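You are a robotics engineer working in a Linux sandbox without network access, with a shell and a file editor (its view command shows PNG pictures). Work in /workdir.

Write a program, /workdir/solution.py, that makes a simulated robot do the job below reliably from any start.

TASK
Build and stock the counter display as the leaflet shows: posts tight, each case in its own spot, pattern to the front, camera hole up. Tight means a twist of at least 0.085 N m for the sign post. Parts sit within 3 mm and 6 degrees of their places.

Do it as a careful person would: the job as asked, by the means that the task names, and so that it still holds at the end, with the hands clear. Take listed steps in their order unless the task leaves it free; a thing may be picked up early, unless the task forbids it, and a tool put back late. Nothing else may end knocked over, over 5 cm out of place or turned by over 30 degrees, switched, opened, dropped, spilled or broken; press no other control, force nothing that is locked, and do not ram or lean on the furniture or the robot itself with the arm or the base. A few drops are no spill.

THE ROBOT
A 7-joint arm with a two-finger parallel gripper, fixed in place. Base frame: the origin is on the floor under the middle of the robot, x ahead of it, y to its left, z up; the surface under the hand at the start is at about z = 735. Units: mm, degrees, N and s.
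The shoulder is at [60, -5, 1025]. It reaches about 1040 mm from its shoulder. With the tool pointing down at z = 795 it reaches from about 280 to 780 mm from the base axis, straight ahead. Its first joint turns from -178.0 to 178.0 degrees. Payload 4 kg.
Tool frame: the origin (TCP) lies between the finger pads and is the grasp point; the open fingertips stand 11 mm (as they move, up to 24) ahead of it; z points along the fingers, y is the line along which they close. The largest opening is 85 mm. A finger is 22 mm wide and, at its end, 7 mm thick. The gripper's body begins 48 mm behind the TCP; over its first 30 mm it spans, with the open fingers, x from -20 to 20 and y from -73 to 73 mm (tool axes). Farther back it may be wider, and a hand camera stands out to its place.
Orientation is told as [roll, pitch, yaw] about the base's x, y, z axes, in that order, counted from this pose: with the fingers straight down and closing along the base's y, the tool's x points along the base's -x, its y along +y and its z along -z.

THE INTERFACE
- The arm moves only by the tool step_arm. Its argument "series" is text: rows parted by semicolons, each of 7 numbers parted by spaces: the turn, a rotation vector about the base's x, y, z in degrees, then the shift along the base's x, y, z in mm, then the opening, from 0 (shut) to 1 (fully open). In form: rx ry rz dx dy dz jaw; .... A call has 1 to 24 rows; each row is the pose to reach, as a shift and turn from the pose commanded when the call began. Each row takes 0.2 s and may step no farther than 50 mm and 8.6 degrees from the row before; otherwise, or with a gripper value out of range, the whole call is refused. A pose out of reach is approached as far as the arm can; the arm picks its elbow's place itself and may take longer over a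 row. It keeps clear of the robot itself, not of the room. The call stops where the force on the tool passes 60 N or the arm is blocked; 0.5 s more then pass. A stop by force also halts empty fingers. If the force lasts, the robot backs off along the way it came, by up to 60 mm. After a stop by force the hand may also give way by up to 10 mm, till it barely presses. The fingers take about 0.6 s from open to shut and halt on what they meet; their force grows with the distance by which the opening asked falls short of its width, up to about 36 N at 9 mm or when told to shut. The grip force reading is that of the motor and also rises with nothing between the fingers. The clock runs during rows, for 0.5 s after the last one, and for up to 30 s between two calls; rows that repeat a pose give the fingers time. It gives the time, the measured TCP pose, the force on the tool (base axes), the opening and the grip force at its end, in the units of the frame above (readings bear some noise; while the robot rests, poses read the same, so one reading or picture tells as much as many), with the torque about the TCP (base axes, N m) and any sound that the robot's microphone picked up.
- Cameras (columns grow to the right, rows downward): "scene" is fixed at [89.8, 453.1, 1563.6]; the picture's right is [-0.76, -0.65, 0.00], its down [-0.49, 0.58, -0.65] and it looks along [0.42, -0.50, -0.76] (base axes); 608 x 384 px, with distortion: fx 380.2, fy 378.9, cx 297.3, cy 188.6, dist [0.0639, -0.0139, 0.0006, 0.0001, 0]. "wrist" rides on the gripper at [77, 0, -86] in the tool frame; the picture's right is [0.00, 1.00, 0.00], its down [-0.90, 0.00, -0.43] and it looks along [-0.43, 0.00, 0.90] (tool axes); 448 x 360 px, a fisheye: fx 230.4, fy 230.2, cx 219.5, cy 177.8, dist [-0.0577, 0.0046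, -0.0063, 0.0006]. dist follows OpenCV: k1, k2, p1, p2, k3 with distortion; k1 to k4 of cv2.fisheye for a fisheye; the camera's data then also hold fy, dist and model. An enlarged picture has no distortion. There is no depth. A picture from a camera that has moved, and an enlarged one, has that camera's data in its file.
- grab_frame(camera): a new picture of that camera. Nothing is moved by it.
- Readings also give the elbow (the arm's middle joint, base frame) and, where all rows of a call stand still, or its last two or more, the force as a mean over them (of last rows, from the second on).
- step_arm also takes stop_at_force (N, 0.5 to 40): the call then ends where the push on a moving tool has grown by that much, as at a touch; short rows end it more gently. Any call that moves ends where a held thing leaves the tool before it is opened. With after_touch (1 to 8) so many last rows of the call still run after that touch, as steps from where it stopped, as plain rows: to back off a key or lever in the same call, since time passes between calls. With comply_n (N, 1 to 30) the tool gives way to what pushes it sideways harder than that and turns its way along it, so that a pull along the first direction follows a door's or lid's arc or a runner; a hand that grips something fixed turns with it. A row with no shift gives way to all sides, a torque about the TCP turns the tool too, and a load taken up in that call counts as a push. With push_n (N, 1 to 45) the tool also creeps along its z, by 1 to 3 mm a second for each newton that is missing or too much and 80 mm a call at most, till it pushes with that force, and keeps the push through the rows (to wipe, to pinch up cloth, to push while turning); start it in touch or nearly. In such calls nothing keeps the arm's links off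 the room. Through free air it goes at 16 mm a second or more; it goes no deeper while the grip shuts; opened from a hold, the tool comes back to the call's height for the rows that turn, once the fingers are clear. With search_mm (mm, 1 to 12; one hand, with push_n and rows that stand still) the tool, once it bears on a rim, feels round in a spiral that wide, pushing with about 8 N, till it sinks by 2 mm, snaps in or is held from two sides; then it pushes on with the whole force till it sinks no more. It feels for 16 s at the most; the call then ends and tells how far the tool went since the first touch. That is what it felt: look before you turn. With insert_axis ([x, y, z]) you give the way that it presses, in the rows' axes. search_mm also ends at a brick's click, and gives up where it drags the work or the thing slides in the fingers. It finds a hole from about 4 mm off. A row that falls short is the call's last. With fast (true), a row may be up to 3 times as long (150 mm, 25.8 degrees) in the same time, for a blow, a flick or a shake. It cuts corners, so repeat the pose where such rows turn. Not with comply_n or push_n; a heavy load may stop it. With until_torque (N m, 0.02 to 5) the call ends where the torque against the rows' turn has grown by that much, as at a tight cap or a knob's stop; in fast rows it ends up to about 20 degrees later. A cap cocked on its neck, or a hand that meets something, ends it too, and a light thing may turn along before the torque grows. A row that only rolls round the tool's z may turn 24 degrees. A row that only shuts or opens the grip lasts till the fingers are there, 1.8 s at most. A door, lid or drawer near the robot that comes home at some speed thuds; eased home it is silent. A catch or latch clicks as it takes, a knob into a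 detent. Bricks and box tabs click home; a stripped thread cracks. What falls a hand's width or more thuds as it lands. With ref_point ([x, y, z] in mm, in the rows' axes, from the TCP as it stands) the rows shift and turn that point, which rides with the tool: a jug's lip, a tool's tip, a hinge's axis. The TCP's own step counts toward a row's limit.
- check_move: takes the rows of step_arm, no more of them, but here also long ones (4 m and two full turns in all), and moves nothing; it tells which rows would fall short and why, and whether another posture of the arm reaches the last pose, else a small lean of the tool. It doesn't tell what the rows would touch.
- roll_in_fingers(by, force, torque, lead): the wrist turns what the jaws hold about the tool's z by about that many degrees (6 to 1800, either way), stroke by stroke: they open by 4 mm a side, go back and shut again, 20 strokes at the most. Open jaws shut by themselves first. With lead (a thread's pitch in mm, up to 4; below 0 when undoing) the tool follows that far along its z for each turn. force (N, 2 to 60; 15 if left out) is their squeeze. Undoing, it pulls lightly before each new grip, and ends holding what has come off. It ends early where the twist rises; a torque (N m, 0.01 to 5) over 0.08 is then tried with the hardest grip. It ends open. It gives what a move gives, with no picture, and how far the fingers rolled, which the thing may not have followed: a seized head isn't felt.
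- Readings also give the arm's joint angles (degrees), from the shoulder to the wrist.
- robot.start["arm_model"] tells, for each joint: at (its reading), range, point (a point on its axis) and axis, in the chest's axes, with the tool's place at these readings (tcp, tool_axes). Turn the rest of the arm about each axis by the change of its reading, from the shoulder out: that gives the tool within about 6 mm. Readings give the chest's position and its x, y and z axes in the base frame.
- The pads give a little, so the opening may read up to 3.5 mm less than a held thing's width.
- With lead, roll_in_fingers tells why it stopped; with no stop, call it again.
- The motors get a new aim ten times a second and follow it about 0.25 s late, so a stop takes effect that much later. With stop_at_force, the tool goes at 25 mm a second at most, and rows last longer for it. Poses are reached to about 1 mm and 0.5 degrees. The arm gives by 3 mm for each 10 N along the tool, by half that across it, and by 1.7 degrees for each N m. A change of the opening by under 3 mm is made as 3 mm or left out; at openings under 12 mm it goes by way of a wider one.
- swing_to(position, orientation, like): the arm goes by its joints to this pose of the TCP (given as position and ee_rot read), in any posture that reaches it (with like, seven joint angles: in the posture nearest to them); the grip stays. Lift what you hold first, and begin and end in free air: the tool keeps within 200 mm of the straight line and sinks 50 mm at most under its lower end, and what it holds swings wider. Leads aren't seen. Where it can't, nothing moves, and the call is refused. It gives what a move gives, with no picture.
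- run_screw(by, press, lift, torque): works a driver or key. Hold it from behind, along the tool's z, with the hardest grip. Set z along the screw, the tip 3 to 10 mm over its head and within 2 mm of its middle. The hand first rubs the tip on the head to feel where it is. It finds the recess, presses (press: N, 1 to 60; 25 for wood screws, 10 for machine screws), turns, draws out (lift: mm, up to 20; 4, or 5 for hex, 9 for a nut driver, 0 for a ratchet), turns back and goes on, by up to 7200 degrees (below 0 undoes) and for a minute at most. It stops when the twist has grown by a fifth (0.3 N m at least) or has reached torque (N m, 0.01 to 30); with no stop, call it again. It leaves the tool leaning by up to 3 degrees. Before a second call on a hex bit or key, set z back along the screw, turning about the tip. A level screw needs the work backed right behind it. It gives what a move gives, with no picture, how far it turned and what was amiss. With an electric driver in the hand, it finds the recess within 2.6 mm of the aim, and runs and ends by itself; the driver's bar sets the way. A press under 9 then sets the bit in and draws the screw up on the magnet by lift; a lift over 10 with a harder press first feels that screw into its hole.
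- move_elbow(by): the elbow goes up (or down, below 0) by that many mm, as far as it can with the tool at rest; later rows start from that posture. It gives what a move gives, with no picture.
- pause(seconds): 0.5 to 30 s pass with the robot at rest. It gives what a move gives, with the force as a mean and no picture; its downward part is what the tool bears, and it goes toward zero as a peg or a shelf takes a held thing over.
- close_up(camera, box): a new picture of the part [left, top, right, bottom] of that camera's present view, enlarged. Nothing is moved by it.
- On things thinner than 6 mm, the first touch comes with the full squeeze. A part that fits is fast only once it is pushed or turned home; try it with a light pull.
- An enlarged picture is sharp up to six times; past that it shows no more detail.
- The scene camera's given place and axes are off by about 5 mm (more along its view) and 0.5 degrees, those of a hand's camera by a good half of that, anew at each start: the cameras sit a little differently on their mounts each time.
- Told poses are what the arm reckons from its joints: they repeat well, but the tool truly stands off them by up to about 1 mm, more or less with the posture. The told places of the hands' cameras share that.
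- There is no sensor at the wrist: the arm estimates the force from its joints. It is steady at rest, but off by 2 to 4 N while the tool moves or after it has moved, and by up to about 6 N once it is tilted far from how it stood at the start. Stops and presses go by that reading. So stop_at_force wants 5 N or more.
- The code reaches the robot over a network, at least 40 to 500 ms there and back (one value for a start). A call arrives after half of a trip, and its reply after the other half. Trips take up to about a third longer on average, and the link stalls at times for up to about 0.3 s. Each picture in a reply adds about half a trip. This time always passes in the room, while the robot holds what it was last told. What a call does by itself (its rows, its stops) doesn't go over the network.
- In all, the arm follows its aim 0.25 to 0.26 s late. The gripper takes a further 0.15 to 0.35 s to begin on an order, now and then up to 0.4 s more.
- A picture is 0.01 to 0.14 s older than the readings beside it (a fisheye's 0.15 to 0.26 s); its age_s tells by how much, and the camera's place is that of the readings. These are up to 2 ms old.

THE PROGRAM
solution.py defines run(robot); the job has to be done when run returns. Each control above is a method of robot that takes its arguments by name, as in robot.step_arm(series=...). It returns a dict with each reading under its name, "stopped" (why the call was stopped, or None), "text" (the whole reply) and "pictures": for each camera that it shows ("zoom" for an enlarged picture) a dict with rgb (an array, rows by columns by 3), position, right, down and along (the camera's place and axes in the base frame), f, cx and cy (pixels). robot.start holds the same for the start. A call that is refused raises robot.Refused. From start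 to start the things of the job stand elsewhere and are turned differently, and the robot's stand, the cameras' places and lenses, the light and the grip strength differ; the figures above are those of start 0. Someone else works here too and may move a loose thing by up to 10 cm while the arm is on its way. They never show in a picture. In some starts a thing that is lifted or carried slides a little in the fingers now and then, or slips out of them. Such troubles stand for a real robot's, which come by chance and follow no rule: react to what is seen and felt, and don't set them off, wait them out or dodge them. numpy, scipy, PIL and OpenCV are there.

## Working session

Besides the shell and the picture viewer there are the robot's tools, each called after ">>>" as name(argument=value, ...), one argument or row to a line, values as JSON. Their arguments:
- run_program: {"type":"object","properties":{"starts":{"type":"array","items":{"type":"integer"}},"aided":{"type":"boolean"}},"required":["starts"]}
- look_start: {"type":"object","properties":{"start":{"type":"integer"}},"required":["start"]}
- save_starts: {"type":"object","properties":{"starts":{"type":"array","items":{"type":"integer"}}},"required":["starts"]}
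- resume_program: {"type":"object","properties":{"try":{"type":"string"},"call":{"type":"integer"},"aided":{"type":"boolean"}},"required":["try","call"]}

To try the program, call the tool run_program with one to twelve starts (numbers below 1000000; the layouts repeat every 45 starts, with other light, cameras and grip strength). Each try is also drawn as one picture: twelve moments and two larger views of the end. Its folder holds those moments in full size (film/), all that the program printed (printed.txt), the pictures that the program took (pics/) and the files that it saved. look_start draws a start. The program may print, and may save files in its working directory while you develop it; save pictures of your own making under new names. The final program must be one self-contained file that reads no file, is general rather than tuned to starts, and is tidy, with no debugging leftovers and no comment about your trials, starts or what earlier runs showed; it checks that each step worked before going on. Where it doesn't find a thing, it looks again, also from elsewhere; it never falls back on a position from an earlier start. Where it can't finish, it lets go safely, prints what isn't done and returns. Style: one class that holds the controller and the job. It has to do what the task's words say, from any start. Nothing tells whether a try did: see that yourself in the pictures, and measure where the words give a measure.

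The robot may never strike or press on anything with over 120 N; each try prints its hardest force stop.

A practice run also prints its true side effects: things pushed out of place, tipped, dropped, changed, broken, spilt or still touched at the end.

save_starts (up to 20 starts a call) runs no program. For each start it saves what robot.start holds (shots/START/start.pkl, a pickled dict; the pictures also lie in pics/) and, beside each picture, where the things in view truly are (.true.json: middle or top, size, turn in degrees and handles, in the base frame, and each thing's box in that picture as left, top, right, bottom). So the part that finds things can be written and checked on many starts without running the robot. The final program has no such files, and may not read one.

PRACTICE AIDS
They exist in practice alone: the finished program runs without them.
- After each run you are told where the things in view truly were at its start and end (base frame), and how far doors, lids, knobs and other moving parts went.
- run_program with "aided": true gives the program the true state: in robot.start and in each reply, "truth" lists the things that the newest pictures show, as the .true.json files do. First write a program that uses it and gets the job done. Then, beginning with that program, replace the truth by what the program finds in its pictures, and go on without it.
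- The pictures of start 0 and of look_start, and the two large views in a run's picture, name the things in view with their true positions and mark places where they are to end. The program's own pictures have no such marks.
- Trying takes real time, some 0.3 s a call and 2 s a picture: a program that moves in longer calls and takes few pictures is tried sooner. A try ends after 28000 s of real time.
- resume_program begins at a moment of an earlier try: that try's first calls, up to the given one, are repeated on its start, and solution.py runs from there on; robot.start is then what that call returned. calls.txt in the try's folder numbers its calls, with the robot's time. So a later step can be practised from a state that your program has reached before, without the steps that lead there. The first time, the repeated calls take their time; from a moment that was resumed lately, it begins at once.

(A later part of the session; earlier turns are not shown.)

```bash
cd /workdir/dev/src; cat a_geom.py b_shapes.py c_vision.py d_job.py
```

```text
"""Builds and stocks the counter display in the order of its leaflet.

The wrist camera is calibrated on the plinth. Every part is found by its colour and outline and is
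measured by laying a model of its edges on close-ups: before it is taken, in the hand just above
its seat, and after it is let go. Grips and routes are chosen against a box model of the bench.
Lengths are in mm and angles in degrees. A part's x runs along its length, its y to its back.
"""
from contextlib import suppress
from itertools import product
from types import SimpleNamespace

import cv2
import numpy as np
from numpy.linalg import inv, norm
from scipy.optimize import least_squares, linear_sum_assignment
from scipy.sparse.csgraph import dijkstra
from scipy.spatial import ConvexHull
from scipy.spatial.transform import Rotation

DOWN = np.diag([-1.0, 1.0, -1.0, 1.0])
UP = np.array([0.0, 0.0, 1.0])
UPPER_ARM, FOREARM, WRIST = 420.8, 314.3, 309.4
FULL_OPENING = 85.0
BENCH, MAT = 735.0, 741.0
BEVEL = 0.2


# ---------------------------------------------------------------- poses and boxes

def pose(shift=(0, 0, 0), turn=(0, 0, 0)):
    """The 4 x 4 pose (or a stack of them) of a shift and a rotation vector."""
    shift, turn = np.broadcast_arrays(np.array(shift, float), np.array(turn, float))
    out = np.tile(np.eye(4), shift.shape[:-1] + (1, 1))
    out[..., :3, :3] = Rotation.from_rotvec(np.radians(turn)).as_matrix()
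    out[..., :3, 3] = shift
    return out


def turn_of(frame):
    return Rotation.from_matrix(frame[..., :3, :3]).as_rotvec(degrees=True)


def raised(frame, by):
    return pose((0, 0, by)) @ frame


def levelled(frame, height, top=0.0):
    """The pose stood upright at a height, under the point that lies so far up its z."""
    return pose((*apply(frame, top * UP)[:2], height), np.degrees(np.arctan2(frame[1, 0], frame[0, 0])) * UP)


def apply(frame, points):
    return np.asarray(points, float) @ frame[:3, :3].T + frame[:3, 3]


def unit(vectors):
    return vectors / (norm(vectors, axis=-1, keepdims=True) + 1e-12)


def dot(a, b):
    return (a * b).sum(-1)


def angle(a, b):
    return np.degrees(np.arccos(np.clip(dot(unit(a), unit(b)), -1, 1)))


def coordinates(tool, near):
    """Place, lean about x and y, and yaw of a tool pose; the yaw is counted nearest to near."""
    lean = unit(np.cross(-UP, tool[:3, 2])) * angle(-UP, tool[:3, 2])
    level = pose(turn=-lean) @ tool @ DOWN
    yaw = np.degrees(np.arctan2(level[1, 0], level[0, 0]))
    return np.r_[tool[:3, 3], lean[:2], yaw + 360 * round((near - yaw) / 360)]


def tool_pose(coords):
    coords = np.array(coords, float)
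    return pose(coords[..., :3], coords[..., 3:] * (1, 1, 0)) @ pose(turn=coords[..., 3:] * UP) @ DOWN


def box(low, high):
    """A box as five rows: its three axes, its middle and its half sides."""
    low, high = np.array(low, float), np.array(high, float)
    return np.vstack([np.eye(3), (low + high) / 2, np.abs(high - low) / 2])


def moved(frame, boxes):
    """The boxes as seen from outside a frame, or from outside each of a stack of frames."""
    frame = frame[..., None, :, :]
    rows = boxes[:, :4] @ np.swapaxes(frame[..., :3, :3], -1, -2)
    rows[..., 3, :] += frame[..., :3, 3]
    return np.concatenate([rows, np.broadcast_to(boxes[:, 4:], rows[..., :1, :].shape)], -2)


def clearance(frames, moving, fixed, enough=25.0):
    """For each frame, the least gap between the boxes that ride on it and the fixed ones."""
    riding = moved(frames, moving)
    spans = [(np.abs(b[..., :3, :]) * b[..., 4, :, None]).sum(-2) for b in (riding, fixed)]
    apart = np.abs(riding[:, :, None, 3] - fixed[:, 3]) - spans[0][:, :, None] - spans[1]
    frame, i, j = np.nonzero(apart.max(-1) < enough)
    a, b = riding[frame, i], fixed[j]
    crossed = np.cross(a[:, :3, None], b[:, None, :3]).reshape(-1, 9, 3)
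    crossed = np.where(norm(crossed, axis=2, keepdims=True) > 1e-3, unit(crossed), UP)
    axes = np.concatenate([a[:, :3], b[:, :3], crossed], 1)
    gaps = np.abs(dot(axes, (a - b)[:, None, 3]))
    for side in (a, b):
        gaps -= dot(np.abs(axes @ np.swapaxes(side[:, :3], 1, 2)), side[:, None, 4])
    least = np.full(len(frames), enough)
    np.minimum.at(least, frame, gaps.max(1))
    return least


def hidden(points, eye, boxes, pad=0.0, behind_only=False):
    """Which points the boxes hide from the eye."""
    origin = dot(boxes[:, :3], (eye - boxes[:, 3])[:, None])
    ray = np.einsum('mij,nj->nmi', boxes[:, :3], points - eye) + 1e-9
    half = np.maximum(boxes[:, 4] + pad, 0.01)
    a, b = (-half - origin) / ray, (half - origin) / ray
    enter, leave = np.minimum(a, b).max(2), np.maximum(a, b).min(2)
    return ((enter < leave) & (enter > 0) & ((leave if behind_only else enter) < 1)).any(1)


# ---------------------------------------------------------------- the hand

def fingertip(opening):
    """How far the fingertips stand ahead of the TCP."""
    return np.sqrt(57.5 ** 2 - (opening / 2 - 5.7) ** 2) - 33


def link(a, b, width, radius=6.0):
    """The box of a finger link between two joints given as (y, z)."""
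    a, b = np.r_[0.0, a], np.r_[0.0, b]
    along = unit(b - a)
    half = width, radius, (norm(b - a) + radius) / 2
    return np.array([(1, 0, 0), np.cross(along, (1, 0, 0)), along, (a + b) / 2, half])


def drum(radius, low, high):
    bar = box((-radius, -0.41 * radius, low), (radius, 0.41 * radius, high))
    return list(moved(pose(turn=np.outer([0, 45, 90, 135], UP)), bar[None])[:, 0])


def hand_boxes(opening):
    """The gripper, its camera and the wrist in the tool frame."""
    pad, tip = opening / 2, fingertip(opening)
    knuckle = (pad + 25.2, tip - 50.5)
    crank = (np.interp(opening, (0, 12, 24, 85), (55, 57.5, 59.5, 62)),
             np.interp(opening, (0, 12, 24, 85), (-63, -66, -70, -87)))
    finger = np.array([box((-11, pad, tip - 37.5), (11, pad + 7, tip)),
                       box((-7.5, pad + 7, tip - 46), (7.5, pad + 13.3, tip - 6.5)),
                       link((pad + 8, tip - 38), knuckle, 13), link(knuckle, crank, 13),
                       link(crank, (30.6, -93), 17.5), link((13.2, -77.5), (pad + 7.5, tip - 44), 19.5)])
    body = [box((-14, -28, -70), (14, 28, -48)), box((-26, -42, -102), (26, 42, -70)),
            box((-52, -17, -120), (0, 17, -84)), box((0, -15, -130), (55, 15, -98)),
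            box((62, -14, -120), (98, 14, -82)), box((0, -47, -180), (77, 47, -142))]
    return np.array([*finger, *moved(pose(turn=(0, 0, 180)), finger), *body,
                     *drum(38, -142, -100), *drum(46, -260, -142), box((-60, -60, -360), (60, 60, -260))])


# ---------------------------------------------------------------- the parts

def oblong(x, y, z, at=(0, 0)):
    return np.array([(-x, -y, z), (x, -y, z), (x, y, z), (-x, y, z)], float) + (*at, 0)


def ring(radius, z, at=(0, 0), sides=24):
    turns = np.arange(sides) * 2 * np.pi / sides
    return np.c_[at[0] + radius * np.cos(turns), at[1] + radius * np.sin(turns), np.full(sides, z)]


def block(x, y, low, high, at=(0, 0)):
    return np.vstack([oblong(x, y, low, at), oblong(x, y, high, at)])


def rod(at, *profile):
    return np.vstack([ring(radius, z, at) for radius, z in profile])


def pin(x, y, foot):
    return rod((x, y), (3, foot), (3, foot + 5), (1.9, foot + 7))


def rounded(x, low, high, radius, y, inset=0.0):
    """An upright oblong with round corners."""
    turns = np.radians(np.arange(0, 91, 15))
    arc = (radius - inset) * np.c_[np.cos(turns), np.sin(turns)]
    top = np.vstack([arc + (x - radius, 0), (arc * (-1, 1))[::-1] - (x - radius, 0)])
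    rim = np.vstack([top + (0, high - radius), (0, low + radius) - top])
    return np.c_[rim[:, 0], np.full(len(rim), y), rim[:, 1]]


def solid_edges(points):
    hull = ConvexHull(points)
    normals = hull.equations[:, :3]
    return [(*points[np.intersect1d(hull.simplices[i], hull.simplices[j])], normals[i], normals[j])
            for i, near in enumerate(hull.neighbors) for j in near
            if i < j and normals[i] @ normals[j] < 0.9999]


def shape(solids, details=(), openings=(), step=2.0, most=200, bulk=None, **facts):
    """A model: boxes round its convex solids, and points on its edges with both face normals."""
    edges = [edge for points in (*solids, *details) for edge in solid_edges(points)]
    for loop in openings:
        face = unit(np.cross(loop[1] - loop[0], loop[2] - loop[1]))
        edges += [(a, b, face, face) for a, b in zip(loop, np.roll(loop, 1, 0))]
    samples, lines, owed = [], [], 0.0
    for line, (a, b, one, other) in enumerate(edges):
        count, owed = divmod(owed + min(norm(b - a) / step, most), 1)
        samples += [(a + (b - a) * (k + 0.5) / count, unit(b - a), one, other) for k in range(int(count))]
        lines += [line] * int(count)
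    solids = solids if bulk is None else [*solids, bulk]
    boxes = np.array([box(points.min(0), points.max(0)) for points in solids])
    every = np.vstack(solids)
    corners = np.array(list(product(*zip(every.min(0), every.max(0)))))
    return SimpleNamespace(edges=np.array(samples), lines=np.array(lines), boxes=boxes, corners=corners, step=step, **facts)


SIDES = (-1, 1)
COLUMNS = (-100.4, 0.0, 100.4)
HOLDER_PINS = [x + 28 * side for x in COLUMNS for side in SIDES]
FRONT_ROW, BACK_ROW, POST_ROW, CARD_ROW = -30.0, 28.0, 71.0, -68.0
RISER_X, POST_X, CARD_X, CORNER = 150.4, 85.0, 75.0, 12.0
RISER_TOP, SHELF_TOP, HOLDER_FLOOR, SHOULDER, SLOT_DEPTH = 60.0, 10.0, 8.0, 235.0, 10.0

SHAPES = {
    'plinth': shape(
        [block(160, 85, -18, 0)],
        [pin(x, FRONT_ROW, 0) for x in HOLDER_PINS]
        + [pin(RISER_X * i, BACK_ROW + 13 * j, 0) for i, j in product(SIDES, SIDES)]
        + [rod((POST_X * i, POST_ROW), (3, 0), (3, 13), (2.3, 14)) for i in SIDES],
        [oblong(30.7, 2, 0, (CARD_X * i, CARD_ROW)) for i in SIDES], step=3.0, face=(160, 85, 0)),
    'tray': shape([block(100, 100, -16, 0)], step=3.0, face=(100, 100, 0)),
    'rack': shape([block(54, 145, -21, 0)], step=3.0, face=(54, 145, 0)),
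    'post': shape(
        [rod((0, 0), (6.9, 16), (6.9, SHOULDER)), rod((0, 0), (3, SHOULDER), (3, SHOULDER + 19), (1.2, SHOULDER + 22))],
        [], [ring(8.8, 16)], step=0.8, most=30, face=(7, 7, SHOULDER), bulk=block(9, 9, 0, 16)),
    'riser': shape([block(23, 9, 0, RISER_TOP)], [pin(13 * i, 0, RISER_TOP) for i in SIDES],
                   step=1.5, face=(23, 9, RISER_TOP)),
    'shelf': shape(
        [block(160, 22.75, 0, SHELF_TOP)], [pin(x, 0, SHELF_TOP) for x in HOLDER_PINS],
        [ring(3.6, SHELF_TOP, (RISER_X * i, 13 * j)) for i, j in product(SIDES, SIDES)],
        face=(160, 23, SHELF_TOP)),
    'holder': shape([block(47.3, 11.9, 0, 26)], [], [oblong(43.8, 6.65, 26)], face=(47.3, 12, 26)),
    'sign': shape(
        [block(77.5, 2.5, 0, 50)] + [rod((POST_X * i, 0), (7.5, 0), (7.5, 30)) for i in SIDES], [],
        [ring(4, 30, (POST_X * i, 0)) for i in SIDES], face=(77.5, 2.5, 50)),
    'case': shape(
        [np.vstack([rounded(42.7, 0, 149, CORNER, y, inset)
                    for y, inset in ((5.7, 0), (-1.2, 0), (-3, 0.35), (-4.4, 1.3), (-5.35, 2.8), (-5.7, 4.5))])],
        [], [ring(3, 149, (-9.4, 0))], face=(42.7, 5.7, 149)),
    'card': shape([block(30, 1.5, 0, 46)], step=1.5, face=(30, 1.5, 46)),
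}

# Bounds of log(red / green) and log(blue / green).
TINTS = {'wood': (0.1, 0.48, -0.75, -0.15), 'purple': (0.12, 1.2, 0.1, 1.2), 'white': (-0.12, 0.12, -0.15, 0.15),
         'orange': (0.5, 1.6, -3.0, -0.45), 'yellow': (-0.05, 0.4, -3.0, -0.75), 'red': (0.55, 2.5, -0.45, 0.15),
         'green': (-3.0, -0.3, -2.0, -0.22), 'teal': (-3.0, -0.3, -0.2, 0.22), 'blue': (-3.0, -0.1, 0.35, 3.0)}


# ---------------------------------------------------------------- pictures

def project(view, points):
    local = apply(inv(view.camera), points)
    off = np.hypot(local[..., 0], local[..., 1]) + 1e-9
    if view.dist is None:
        scale = 1 / np.maximum(local[..., 2], 1e-3)
    else:
        slant = np.arctan2(off, local[..., 2])
        bent = np.minimum(slant, 1.2) ** 2
        scale = slant * np.polyval(np.r_[view.dist[::-1], 1], bent) / off
    return view.centre + view.focal * local[..., :2] * scale[..., None]


def inside(view, pixels, margin=3):
    return ((pixels > margin) & (pixels < np.array(view.image.shape[1::-1]) - 1 - margin)).all(-1)


def sample(image, pixels):
    return cv2.remap(image, np.clip(pixels, -9, 999).astype(np.float32), None, cv2.INTER_CUBIC,
                     borderMode=cv2.BORDER_REPLICATE)


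def tinted(colours, name):
    red, green, blue = np.moveaxis(np.log(np.maximum(colours, 0) + 8), -1, 0)
    r0, r1, b0, b1 = TINTS[name]
    return (r0 < red - green) & (red - green < r1) & (b0 < blue - green) & (blue - green < b1) & (green > 3.4)


def favour(view, colour):
    """How much an edge counts at each pixel: most beside the colour that is looked for."""
    if colour not in view.maps:
        wanted = tinted(view.image, colour) if colour else np.ones(view.image.shape[:2])
        wanted = cv2.morphologyEx(wanted.astype(np.float32), cv2.MORPH_OPEN, np.ones((2, 2)))
        view.maps[colour] = 0.25 + 0.75 * cv2.dilate(wanted, np.ones((7, 7)))
    return view.maps[colour]


def plan_view(view, level, middle, reach, cell):
    """The picture as it would lie on a level plane, and where it covers that plane."""
    ticks = np.arange(-round(reach / cell), round(reach / cell) + 1) * cell
    x, y = np.meshgrid(middle[0] + ticks, middle[1] + ticks)
    pixels = project(view, np.dstack([x, y, np.full_like(x, level)]))
    return sample(view.image, pixels), inside(view, pixels, 1)


def spot(view, face, colour, foot, middle, reach, count):
    """Likely poses of an upright part, from the colour and the four sides of its top face."""
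    cell = float(np.clip(face[1] / 8, 1.3, 3.0))
    image, covered = plan_view(view, foot + face[2], middle, reach + face[0], cell)
    image = cv2.GaussianBlur(image, (0, 0), 0.7)
    slopes = [cv2.Sobel(np.log(np.maximum(image, 0) + 25), -1, *d) / 8 for d in ((1, 0), (0, 1))]
    layers = np.dstack([dot(slopes[0], slopes[0]), dot(slopes[1], slopes[1]), dot(*slopes), tinted(image, colour)])
    layers = (layers * covered[..., None]).astype(np.float32)
    size, mid = len(layers), len(layers) // 2
    long, short = round(face[0] / cell), round(face[1] / cell)
    peaks = []
    for yaw in np.arange(0, 180, np.clip(130 / long, 2.5, 6)):
        back = cv2.getRotationMatrix2D((mid, mid), float(yaw), 1.0)
        xx, yy, xy, tint = cv2.split(cv2.warpAffine(layers, back, (size, size)))
        c, s = back[0, :2]
        along = np.sqrt(np.abs(c * c * xx + s * s * yy + 2 * c * s * xy))
        across = np.sqrt(np.abs(xx + yy - along ** 2))
        sides = []
        for own, other, axis, offset, span in ((along, across, 1, long, (1, 2 * short - 1)),
                                               (across, along, 0, short, (2 * long - 1, 1))):
            edge = np.maximum(own - 1.5 * other, 0)
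            edge = cv2.blur(cv2.dilate(edge / (edge + 0.03), np.ones((3, 3))), span)
            sides += [np.roll(edge, offset * side, axis) for side in SIDES]
        score = (np.prod(np.array(sides) + 0.1, 0) ** 0.25 - 0.1) * cv2.blur(tint, (2 * long - 1, 2 * short - 1))
        for row, column in np.argwhere((score == cv2.dilate(score, np.ones((7, 7)))) & (score > 0.22)):
            place = back[:, :2].T @ (column - mid, row - mid) * cell
            peaks.append((score[row, column], *(place + middle[:2]), yaw))
    found = []
    for _, x, y, yaw in sorted(peaks, reverse=True):
        if len(found) < count and all(norm(other[:2, 3] - (x, y)) > face[1] + 3 for other in found):
            found.append(pose((x, y, foot), yaw * UP))
    return found


def edge_profiles(view, points, tangents, reach, colour):
    """Edge strength in the picture across each model edge, and the way in which a point's pixel moves."""
    pixels = project(view, points)
    along = unit(project(view, points + 0.05 * tangents) - pixels)
    across = along[:, ::-1] * (1, -1)
    slope = np.stack([dot(project(view, points + 0.05 * axis) - pixels, across) / 0.05 for axis in np.eye(3)], 1)
    ticks = np.arange(-2 * reach - 3, 2 * reach + 4) / 2
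    line = pixels[:, None] + ticks[:, None] * across[:, None]
    colours = np.mean([sample(view.image, line + k * along[:, None]) for k in (-2, -0.7, 0.7, 2)], 0)
    strength = norm(colours[:, 4:] - colours[:, :-4], axis=2) / 2
    left, mid, right = strength[:, :-2], strength[:, 1:-1], strength[:, 2:]
    peak = (mid >= left) & (mid > right) & (mid > 1.8) & inside(view, line[:, 3:-3], 1)
    offsets = ticks[3:-3] + 0.25 * (left - right) / np.minimum(left - 2 * mid + right, -1e-6)
    return peak * mid * sample(favour(view, colour), line[:, 3:-3]) ** 2, offsets, slope


def nearest_edges(view, points, tangents, gate, colour):
    """For each model point: how far off (mm) the picture's edge lies, which way, and how surely."""
    scale = view.focal[0] / norm(points - view.camera[:3, 3], axis=1)
    gates = np.maximum(gate * scale, 1.3)
    peaks, offsets, slope = edge_profiles(view, points, tangents, int(gates.max() * 1.5) + 1, colour)
    votes = np.sqrt(peaks) * np.exp(-(offsets / gates[:, None]) ** 2) * (np.abs(offsets) < 1.5 * gates[:, None])
    best = np.arange(len(points)), votes.argmax(1)
    gain = norm(slope, axis=1)
    trust = (votes[best] > 0) * peaks[best] / (peaks[best] + 3) / (0.12 ** 2 + (0.3 / gain) ** 2)
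    return offsets[best] / gain, slope / gain[:, None], trust, gates / gain


def leverage(frame, points, directions):
    """How far the points move along their directions for each shift and turn of a frame."""
    local = directions @ frame[:3, :3]
    return np.c_[local, np.radians(np.cross(apply(inv(frame), points), local))]


def importance(rows, weights):
    """What each point counts for: half by its length of edge, half by how few others tell what it tells."""
    rarity = weights * dot(rows @ inv(rows.T @ (rows * weights[:, None]) + 0.01 * np.eye(6)), rows)
    return (weights / weights.sum() + rarity / rarity.sum()) / 2


def robust_step(rows, offsets, trust, gates, lines, so_far, spread):
    """The least-squares step that brings the edges together, heedless of stray matches.

    Light on a bevel shifts a whole edge, so the points of one line are allowed a common error.
    """
    step, prior = np.zeros(len(spread)), 1 / np.array(spread, float) ** 2
    table, owner = np.c_[rows, offsets], np.eye(lines.max() + 1)[lines]
    for power in (1, 1, 2, 2):
        weights = trust / (1 + (2.5 * (rows @ step - offsets) / gates) ** 2) ** power
        weighted = table * weights[:, None]
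        common = owner.T @ weighted
        sums = table.T @ weighted - common.T @ (common / (weights @ owner + BEVEL ** -2)[:, None])
        step = np.linalg.solve(sums[:-1, :-1] + np.diag(prior), sums[:-1, -1] - prior * so_far)
    return step


def edge_maps(view, radius, colour):
    """For each of eight directions, the strongest edge of that direction within a radius of each pixel."""
    if 0 not in view.maps:
        dx, dy = (cv2.Sobel(view.image, -1, *d) / 8 for d in ((1, 0), (0, 1)))
        xx, yy, xy = dot(dx, dx), dot(dy, dy), dot(dx, dy)
        turns = np.arange(8, dtype=np.float32)[:, None, None] * np.float32(np.pi / 4)
        across = np.sqrt(np.abs((xx + yy - (xx - yy) * np.cos(turns)) / 2 - xy * np.sin(turns)))
        strength = np.maximum(across - np.roll(across, 4, 0) - 0.5, 0)
        view.maps[0] = strength / (strength + 5)
    if (radius, colour) not in view.maps:
        square = np.ones((2 * (radius // 2) + 1,) * 2)
        view.maps[radius, colour] = np.array([cv2.GaussianBlur(cv2.dilate(layer, square), (0, 0), radius / 2)
                                              for layer in view.maps[0] * favour(view, colour)])
    return view.maps[radius, colour]


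def edge_score(view, points, tangents, frame, spread, colour):
    """A function that tells how well each of many moves, in units of the spread, puts the points on edges."""
    points, tangents = points[::len(points) // 350 + 1], tangents[::len(points) // 350 + 1]
    pixels = project(view, points)
    along = unit(project(view, points + 0.05 * tangents) - pixels)
    layers = np.rint(np.arctan2(along[:, 1], along[:, 0]) * 8 / np.pi).astype(int) % 8
    motion = np.array([project(view, apply(frame @ pose(step[:3], step[3:]) @ inv(frame), points)) - pixels
                       for step in np.diag(spread) / 10]) * 10
    scale = np.sqrt((motion ** 2).sum(axis=(0, 2)).mean())
    counts = importance(dot(motion, along[:, ::-1] * (1, -1)).T, np.full(len(points), 0.01 / len(points)))

    def score(tries, width):
        maps = edge_maps(view, 2 ** int(np.clip(np.log2(0.4 * width * scale), 0, 4)), colour)
        at = np.clip(np.rint(pixels + np.tensordot(tries, motion, 1)), 0, np.array(maps.shape[:0:-1]) - 1).astype(int)
        return maps[layers, at[..., 1], at[..., 0]] @ counts

    return score


def wide_step(scores):
    """The move that scores best, out of many tried in ever narrower clouds."""
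    chance, best = np.random.default_rng(0), np.zeros((1, 6))
    for width in (1.3, 0.6, 0.3, 0.15, 0.07):
        tries = np.vstack([best, best[chance.integers(len(best), size=1500)] + width * chance.normal(size=(1500, 6))])
        merit = np.mean([score(tries, width) for score in scores], 0) - 0.003 * dot(tries, tries)
        best = tries[np.argsort(-merit)[:int(200 * width)]]
    return best[0]


# ---------------------------------------------------------------- the job

def handling(depth, entry, turns=(0, 180), yaws=(0, 180), offsets=(0,), leans=(0,), cants=(0,), shorts=(0.4,),
             pick_cants=(0,), squeeze=12.0, bias=0.0, dip=0.0, wobble=0.4, aside=0.0):
    """How a kind of part may be held and set down.

    depth: how far the fingertips reach below its top. entry: how far above its seat it meets its pins or slot.
    turns: the ways round in which it fits. yaws, offsets, leans: of the hand on the part.
    cants, shorts: how far it may be tipped, and how far above its seat it may be, when it is let go.
    bias: how far behind the middle of its slot it enters best. dip: how far the end under the camera leads.
    wobble: how far it may tip or twist between the pads. aside: how far it waits from a seat that it would hide.
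    """
    return SimpleNamespace(**locals())


def both_ways(*values):
    return (0, *values, *(-value for value in values))


HANDLING = {
    'post': handling(36, 14, turns=range(0, 360, 15), yaws=range(0, 360, 30)),
    'riser': handling(20, 7, yaws=(0, 90, 180, 270)),
    'shelf': handling(8.3, 7, offsets=both_ways(12, 24), leans=both_ways(6), pick_cants=both_ways(3, 6)),
    'holder': handling(13, 7, offsets=both_ways(12, 24), leans=both_ways(7, 14), cants=both_ways(4, 8, 10, 12)),
    'sign': handling(22, 22, turns=(0,), aside=22.0),
    'case': handling(22, 18, turns=(0,), offsets=(33,), leans=both_ways(7, 14, 21), cants=both_ways(2, 3.5, 5, 6),
                     shorts=(1, 5), bias=-0.7, dip=4.5, wobble=2.0),
    'card': handling(16, SLOT_DEPTH, turns=(0,), yaws=(90, 270), leans=both_ways(17, 22, 28, 36, 44),
                     cants=both_ways(3, 6), shorts=(1.5,), squeeze=2.0),
}


def leaflet():
    """The leaflet's steps: kind, colour, seat on the plinth, and the earlier steps whose parts carry it."""
    steps = []

    def add(kind, colour, place, on=(), yaw=0):
        steps.append(SimpleNamespace(kind=kind, colour=colour, seat=pose(place, yaw * UP), on=list(on),
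                                     part=None, turned=0.0))
        return steps[-1]

    deck = RISER_TOP + SHELF_TOP
    posts = [add('post', None, (POST_X * side, POST_ROW, 0)) for side in SIDES]
    risers = [add('riser', 'white', (RISER_X * side, BACK_ROW, 0), yaw=90) for side in SIDES]
    shelf = add('shelf', 'wood', (0, BACK_ROW, RISER_TOP), risers)
    back = [add('holder', 'purple', (x, BACK_ROW, deck), [shelf]) for x in COLUMNS]
    front = [add('holder', 'purple', (x, FRONT_ROW, 0)) for x in COLUMNS]
    add('sign', 'purple', (0, POST_ROW, SHOULDER), posts)
    for holder, colour in zip(back + front, CASE_COLOURS):
        add('case', colour, holder.seat[:3, 3] + HOLDER_FLOOR * UP, [holder])
    for side, colour in zip(SIDES, ('yellow', 'red')):
        add('card', colour, (CARD_X * side, CARD_ROW, -SLOT_DEPTH))
    return steps


CASE_COLOURS = ('teal', 'orange', 'yellow', 'white', 'blue', 'green')
# What the tray holds, on its own pins and in its own slots.
TRAY = [('post', None, pose((-80, 60, 0))), ('post', None, pose((-20, 60, 0))),
        ('sign', 'purple', pose((60, 0, 0), -90 * UP)),
        ('card', 'yellow', pose((-55, -75, -SLOT_DEPTH))), ('card', 'red', pose((-55, -25, -SLOT_DEPTH)))]
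RACK = [('case', None, pose((0, y, -15))) for y in range(-125, 126, 50)]
LOOSE = {'shelf': ('wood', 1), 'riser': ('white', 2), 'holder': ('purple', 6)}
# How far a part may be off from where it is expected: shifts and turns in its own frame.
SPREADS = {'post': (1, 1, 0.7, 0.7, 0.7, 0.01), 'sign': (1.5, 1.5, 1, 1.5, 0.2, 1), 'card': (1.5, 1.5, 1, 4, 0.2, 1),
           'case': (1.5, 1.5, 0.8, 2, 0.1, 1), 'riser': (2, 2, 2, 2, 2, 2), 'shelf': (2, 2, 1.5, 0.3, 0.5, 1),
           'holder': (2.5, 2.5, 3, 2.5, 2.5, 2)}
STAND_SPREADS = [(1.5, 1.5, 0.5, 0.03, 0.03, 0.5)]
LET_GO = 7.0
PITCH, TIGHT = 1.25, 0.125
NUDGES = [(0, 0), (0, 0), (0, -0.9), (0, 0.9), (1.5, 0), (-1.5, 0), (3, 0), (-3, 0)]
SURVEY_LEVEL = 1100.0
LOOK_LEANS = [(0, 0)] + [lean for by in (15, -15, 30, -30) for lean in ((by, 0), (0, by))]
GOOD_FIT, SURE_FIT = 0.6, 0.76
```

```bash
cd /workdir/dev/src; cat e_class.py
```

```text
class DisplayBuilder:
    """The controller and the job. A step that goes wrong raises RuntimeError and is tried again."""

    def __init__(self, robot):
        self.robot = robot
        self.reading = robot.start
        self.opening = FULL_OPENING
        self.steps = leaflet()
        self.parts = []
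        self.plinth = self.tray = self.rack = self.held = None
        self.deck = MAT + 18
        self.grip = np.eye(4)
        self.keep_out = [box((-1500, -1500, 0), (1500, 1500, MAT))]
        points = np.array(robot.start['arm_model']['point'])
        self.shoulder = robot.start['chest position'] + np.r_[points[0, :2], points[1, 2]] @ robot.start['chest axes']
        self.keep_out.append(box(self.shoulder - (50, 50, 400), self.shoulder + 50))
        self.mount_error = np.eye(4)
        self.lens = self.as_view(robot.start['pictures']['wrist'])
        self.mount = inv(self.tool) @ self.lens.camera

    # ------------------------------------------------------------ the arm

    @property
    def tool(self):
        turn = Rotation.from_euler('xyz', self.reading['ee_rot'], degrees=True).as_rotvec(degrees=True)
        return pose(self.reading['position'], turn) @ DOWN

    def bearing(self, points):
        offset = points - self.shoulder
        return np.degrees(np.arctan2(offset[..., 1], offset[..., 0]))

    def posture(self, tools):
        """Joint angles with the elbow up, and the strain: 0 for an easy pose, over 1 for one out of reach."""
        pointing = tools[..., :3, 2]
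        wrist = tools[..., :3, 3] - WRIST * pointing
        line, reach = unit(wrist - self.shoulder), norm(wrist - self.shoulder, axis=-1, keepdims=True)
        out = np.clip((UPPER_ARM ** 2 - FOREARM ** 2 + reach ** 2) / (2 * reach), -UPPER_ARM, UPPER_ARM)
        upper = out * line + np.sqrt(UPPER_ARM ** 2 - out ** 2) * unit(UP - line * line[..., 2:])
        fore = wrist - self.shoulder - upper
        bend = angle(fore, pointing)
        roll = np.degrees(np.arctan2(dot(fore, tools[..., :3, 1]), dot(fore, tools[..., :3, 0])))
        pitch = angle(upper, UP) * np.sign(dot(upper[..., :2], line[..., :2]))
        joints = np.stack([self.bearing(wrist), pitch, 0 * bend, angle(upper, fore), 0 * bend, bend, roll], -1)
        reach = reach[..., 0]
        strain = np.max([(258 - reach) / 20, (reach - 700) / 28, (bend - 104) / 10, (np.abs(roll) - 155) / 18], 0)
        return joints, np.maximum(strain, 0)

    def unwound(self, tool, roll=None):
        """A tool pose's coordinates, with the yaw counted as the last joint has to turn for it."""
        joints = self.posture(tool)[0]
        return coordinates(tool, joints[0] + 180 + (joints[6] if roll is None else roll))

    def here(self):
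        return self.unwound(self.tool, self.reading['joint angles'][6])

    def command(self, name, **arguments):
        try:
            self.reading = getattr(self.robot, name)(**arguments)
        except self.robot.Refused as refusal:
            raise RuntimeError(f'{name} was refused: {refusal}') from None
        return self.reading['stopped']

    def send(self, shifts, turns, **options):
        rows = [(*turn, *shift, self.opening / FULL_OPENING) for shift, turn in zip(shifts, turns)]
        return self.command('step_arm', series=';'.join(' '.join(f'{v:.3f}' for v in row) for row in rows), **options)

    def follow(self, start, goal, pace, **options):
        """Goes straight from one set of coordinates to another, at about pace mm a row. Tells what stopped it."""
        rows = max(norm((goal - start)[:3]) / pace, norm((goal - start)[3:]) / min(5.0, 0.4 * pace))
        legs = int(rows / 21) + 1
        share = np.linspace(0, 1, int(rows / legs) + 2)
        if not options:
            share = share ** 2 * (3 - 2 * share)
        for leg in range(legs):
            tools = tool_pose(start + np.outer((leg + np.r_[share, 1, 1]) / legs, goal - start))
            stop = self.send(tools[1:, :3, 3] - tools[0, :3, 3], turn_of(tools[1:] @ inv(tools[0])), **options)
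            if stop:
                return stop
        return None

    def slide(self, goal, pace=8.0, **options):
        """A short straight move. Tells what stopped it."""
        start = self.here()
        return self.follow(start, coordinates(goal, start[5]), pace, **options)

    def move(self, goal, pace=8.0):
        """A short straight move that nothing should stop."""
        stop = self.slide(goal, pace)
        if stop:
            raise RuntimeError(f'a move was stopped: {stop}')

    def trim(self, goal):
        """Comes down to a pose, always by the same run-up, until the lag of the joints is allowed for."""
        point = (0, 0, 0) if self.held is None else self.grip[:3, 3]
        aside = unit(np.cross(UP, goal[:3, 3] - self.shoulder))
        run_up = np.outer((1.5, 1.5, 0, 0, 0, 0, 0, 0), aside) + np.outer((8, 8, 7, 5, 3, 1.5, 0, 0), UP)
        self.move(raised(goal, 8))
        for repeat in range(5):
            miss = apply(goal, point) - apply(self.tool, point)
            if repeat and norm(miss[:2]) < 0.35:
                break
            stop = self.send(miss + run_up, 0 * run_up)
            if stop:
                raise RuntimeError(f'a move was stopped: {stop}')

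    def sink(self, goal, pace, force):
        """Goes down to a pose, or until a touch, with no turn. Tells how far above it the tool stays."""
        point = (0, 0, 0) if self.held is None else self.grip[:3, 3]
        way = apply(goal, point) - apply(self.tool, point)
        shares = np.r_[np.linspace(0, 1, min(int(norm(way) / pace), 21) + 2)[1:], 1]
        self.send(np.outer(shares, way), np.zeros((len(shares), 3)), stop_at_force=force)
        return (self.tool - goal)[2, 3]

    def set_jaws(self, opening):
        self.opening = float(np.clip(opening, 0, FULL_OPENING))
        self.send(np.zeros((2, 3)), np.zeros((2, 3)))

    # ------------------------------------------------------------ routes

    def obstacles(self, *but):
        boxes = [moved(part.pose, part.shape.boxes) for part in self.parts
                 if not any(part is other for other in but)]
        return np.concatenate([self.keep_out, *boxes])

    def load(self):
        """The boxes that ride on the tool."""
        hand = hand_boxes(self.reading['grip_width'])
        return hand if self.held is None else np.concatenate([hand, moved(self.grip, self.held.shape.boxes)])

    def waypoints(self, start, goal):
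        """The two ends, points over them and nearer to the arm, and points before the display."""
        points = [start, goal]
        places = [] if self.plinth is None else apply(self.plinth.pose, list(product((-260, 0, 260), (-130, -200), [0])))
        places = [np.r_[place[:2], max(start[2], goal[2]) + rise] for place in places for rise in (0, 60, 160)]
        for end, rise, pull in product((start, goal), (0, 25, 50, 90, 140, 200, 270, 350), (0, 80)):
            places.append(end[:3] + rise * UP + pull * unit((self.shoulder - end[:3]) * (1, 1, 0)))
        points += [np.r_[place, (start + share * (goal - start))[3:]] for place in places for share in (0, 0.5, 1)]
        points = np.array(points)
        return points[np.sort(np.unique(points.round(1), axis=0, return_index=True)[1])]

    def best_route(self, start, goal):
        """The corners of the cheapest free way, or None. A leg is checked only once a way wants to use it."""
        load, obstacles = self.load(), self.obstacles(self.held)
        ends = tool_pose([start, goal])
        least_gap = min(4.0, clearance(ends, load, obstacles).min() - 0.5)
        most_strain = max(1.0, self.posture(ends)[1].max() + 0.05)

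        def tolls(coords):
            tools = tool_pose(coords)
            gaps, strain = clearance(tools, load, obstacles), self.posture(tools)[1]
            allowed = (gaps >= least_gap) & (strain <= most_strain)
            return np.where(allowed, 0.15 * (25 - gaps) ** 2 + 15 * strain ** 2, np.inf)

        points = self.waypoints(start, goal)
        points = points[np.isfinite(tolls(points))]
        lengths = norm((points[:, None] - points) * (1, 1, 1, 3, 3, 1), axis=2)
        costs = 25 + lengths * (1.1 + np.add.outer(*[tolls(points)] * 2) / 40)
        checked, best, best_cost = set(), None, np.inf
        for turn in range(1500 if least_gap > -3 else 0):
            totals, before = dijkstra(costs, indices=1, return_predecessors=True)
            if totals[0] >= best_cost or (best is not None and turn > 80):
                break
            way = [0]
            while way[-1] != 1:
                way.append(before[way[-1]])
            for a, b in {tuple(sorted(leg)) for leg in zip(way, way[1:])} - checked:
                toll = tolls(np.linspace(points[a], points[b], int(lengths[a, b] / 10) + 2)).sum()
                costs[a, b] = costs[b, a] = 25 + lengths[a, b] + toll
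                checked.add((a, b))
            if costs[way[:-1], way[1:]].sum() < best_cost - 1e-6:
                best, best_cost = points[way], costs[way[:-1], way[1:]].sum() - 1e-6
        return best

    def travel(self, goal):
        """Goes to a pose by a route that keeps the hand and what it holds clear of the bench."""
        start, goal = self.here(), self.unwound(goal)
        if norm(goal - start) < 0.3:
            return
        way = self.best_route(start, goal)
        if way is None:
            raise RuntimeError('there is no free route')
        for corner in way[1:]:
            stop = self.follow(coordinates(self.tool, start[5]), corner, 30.0 if self.held is None else 18.0)
            if stop:
                raise RuntimeError(f'the way was stopped: {stop}')
            start = corner
            if abs(self.reading['joint angles'][2]) > 30 and abs(self.reading['joint angles'][6]) < 140:
                self.command('move_elbow', by=150)

    def raise_elbow(self):
        """Rises over the bench and takes up the posture that the planning assumes."""
        self.move(raised(self.tool, max(0.0, SURVEY_LEVEL + 20 - self.tool[2, 3])), 25.0)
        bearing = float(self.bearing(self.tool[:3, 3]))
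        for aside, reach, roll in product((0, 20, -20), (400, 450), (0, 60, -60, 120, -120)):
            if abs(self.reading['joint angles'][2]) < 20 and self.reading['joint angles'][1] > 0:
                return
            place = apply(pose(self.shoulder, (bearing + aside) * UP), (reach, 0, SURVEY_LEVEL + 20 - self.shoulder[2]))
            yaw = (bearing + aside + roll) % 360 - 180
            with suppress(RuntimeError):
                self.command('swing_to', position=place.tolist(), orientation=[0.0, 0.0, yaw],
                             like=self.posture(tool_pose((*place, 0, 0, yaw)))[0].tolist())

    # ------------------------------------------------------------ looking

    def as_view(self, picture):
        left, _, right = np.linalg.svd(np.c_[picture['right'], picture['down'], picture['along']])
        told = pose(picture['position'])
        told[:3, :3] = left @ right
        return SimpleNamespace(
            tool=self.tool, told=told, camera=told @ self.mount_error, centre=np.array([picture['cx'], picture['cy']]),
            focal=np.array([picture['f'], picture.get('fy', picture['f'])]),
            dist=np.array(picture['dist']) if picture.get('model') == 'fisheye' else None,
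            image=cv2.GaussianBlur(np.asarray(picture['rgb'], np.float32), (0, 0), 0.7), maps={},
            hand=moved(self.tool, hand_boxes(self.reading['grip_width'])))

    def wide_view(self):
        return self.as_view(self.robot.grab_frame(camera='wrist')['pictures']['wrist'])

    def close_view(self, points, margin=10):
        """A close-up that takes in the points."""
        self.lens.camera = self.tool @ self.mount @ self.mount_error
        pixels = project(self.lens, points)
        size = np.array(self.lens.image.shape[1::-1])
        half = np.clip(np.ptp(np.clip(pixels, 0, size), axis=0).max() / 2 + margin, 38, 125)
        middle = np.clip((pixels.min(0) + pixels.max(0)) / 2, half + 1, size - half - 1)
        frame = np.r_[middle - half, middle + half].astype(int).tolist()
        return self.as_view(self.robot.close_up(camera='wrist', box=frame)['pictures']['zoom'])

    def vantage(self, point, distance, used=(), lowest=0.0, subject=None):
        """A free pose nearby from which the camera looks down on a point, away from the used poses."""
        eye_in_tool, obstacles = self.mount[:3, 3], self.obstacles(self.held)
        options = []
        for yaw, lean, stretch in product(range(0, 360, 30), LOOK_LEANS, (1, 1.2, 1.5, 1.9)):
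            tool = tool_pose((0, 0, 0, *lean, yaw))
            sight = pose(turn=(0, -10, 0))[:3, 2] * distance * stretch
            tool[:3, 3] = point - tool[:3, :3] @ (eye_in_tool + sight)
            options.append((tool, 0.6 * norm(lean) + 40 * (stretch - 1)))
        tools, costs = map(np.array, zip(*options))
        joints, strain = self.posture(tools)
        eyes = (tools @ self.mount)[:, :3, 3]
        costs += 0.08 * np.abs(joints[:, 6] - self.reading['joint angles'][6]) + 0.3 * angle(eyes - point, UP)
        costs += 30 * strain ** 2 + 1e3 * (strain > 0.8) + 1e3 * (tools[:, 2, 3] < lowest)
        costs += 1e3 * (clearance(tools, self.load(), obstacles) < 20)
        costs += 60 * hidden(eyes, point + 5 * UP, self.obstacles(self.held, subject), 4.0)
        for other in used:
            costs += np.maximum(30 - angle(eyes - point, (other @ self.mount)[:3, 3] - point), 0) * 3
        if costs.min() >= 1e3:
            raise RuntimeError('there is no place to look from')
        return tools[costs.argmin()]

    def outline(self, view, members, change):
        """Points, tangents, weights and line numbers of the members' edges that the view shows."""
        eye, found, strangers = view.camera[:3, 3], [], self.obstacles(*members)[1:]
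        for number, part in enumerate(members):
            frame, edges = change @ part.pose, part.shape.edges
            sight = unit(apply(inv(frame), eye) - edges[:, 0])
            one, other = dot(sight, edges[:, 2]) > 0.07, dot(sight, edges[:, 3]) > 0.07
            fold = dot(edges[:, 2], edges[:, 3])
            facing = np.where((fold < 0.8) | (fold > 0.99999), one | other, one ^ other)
            edges, lines = edges[facing], part.shape.lines[facing] * len(members) + number
            points = apply(frame, edges[:, 0])
            shown = inside(view, project(view, points), 5) & ~hidden(points, eye, view.hand, 1.0)
            shown &= ~hidden(points, eye, moved(frame, part.shape.boxes), -0.2, True)
            others = [moved(change @ other.pose, other.shape.boxes) for other in members if other is not part]
            shown &= ~hidden(points, eye, np.concatenate([strangers, *others]), -0.7)
            found.append(np.c_[points, edges[:, 1] @ frame[:3, :3].T, 0 * lines + part.shape.step / 15, lines][shown])
        found = np.vstack(found)
        stride = len(found) // 700 + 1
        return found[::stride, :3], found[::stride, 3:6], found[::stride, 6] * stride, found[::stride, 7]

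    def fit(self, views, members, spread, frame=None, search=True):
        """The move that lays the members' edges on the views, and the share of the edges that it found."""
        frame = members[0].pose if frame is None else frame
        spread, total = np.array(spread, float), np.zeros(6)
        colour = members[0].colour if len(members) == 1 and members[0].colour != 'wood' else None
        outlines = [(view, *self.outline(view, members, np.eye(4))[:2]) for view in views if search]
        scores = [edge_score(*outline, frame, spread, colour) for outline in outlines if len(outline[1]) > 12]
        if scores:
            total = wide_step(scores) * spread
        change = frame @ pose(total[:3], total[3:]) @ inv(frame)
        outlines = [(view, inv(change), *self.outline(view, members, change)) for view in views]
        outlines = [outline for outline in outlines if len(outline[2]) > 12]
        if not outlines:
            return np.eye(4), 0.0
        lines = np.concatenate([outline[5] * len(outlines) + k for k, outline in enumerate(outlines)])
        lines = np.unique(lines, return_inverse=True)[1]
        for gate in (1.6, 1.0, 0.7, 0.5, 0.5):
            matches = []
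            for view, back, points, tangents, weights, _ in outlines:
                points, tangents = apply(change @ back, points), tangents @ (change @ back)[:3, :3].T
                offsets, directions, trust, gates = nearest_edges(view, points, tangents, gate, colour)
                matches.append((leverage(change @ frame, points, directions), offsets, trust * weights, gates))
            rows, offsets, trust, gates = map(np.concatenate, zip(*matches))
            total += robust_step(rows, offsets, trust, gates, lines, total, spread)
            change = frame @ pose(total[:3], total[3:]) @ inv(frame)
        counts = importance(rows, np.concatenate([outline[4] for outline in outlines]))
        self.plain = float(np.mean((trust > 0) & (np.abs(offsets) < 0.8 * gates)))
        return change, float(counts @ ((trust > 0) & (np.abs(offsets) < 0.8 * gates)))

    def family(self, part):
        """The part and all that it carries."""
        return [part] + [member for other in self.parts if other.carrier is part for member in self.family(other)]

    def shift(self, part, change):
        for member in self.family(part):
            member.pose = change @ member.pose

    def measure(self, part, views, *spreads, whole=False, least=GOOD_FIT, **options):
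        """Brings a part's pose up to date if the views show it, searching ever wider while the fit is poor."""
        change, share = np.eye(4), -1.0
        for spread in spreads:
            if share < 0.82:
                wider = self.fit(views, self.family(part) if whole else [part], spread, **options)
                change, share = wider if wider[1] > share + 0.06 else (change, share)
        if share >= least:
            self.shift(part, change)
        return share >= least
```

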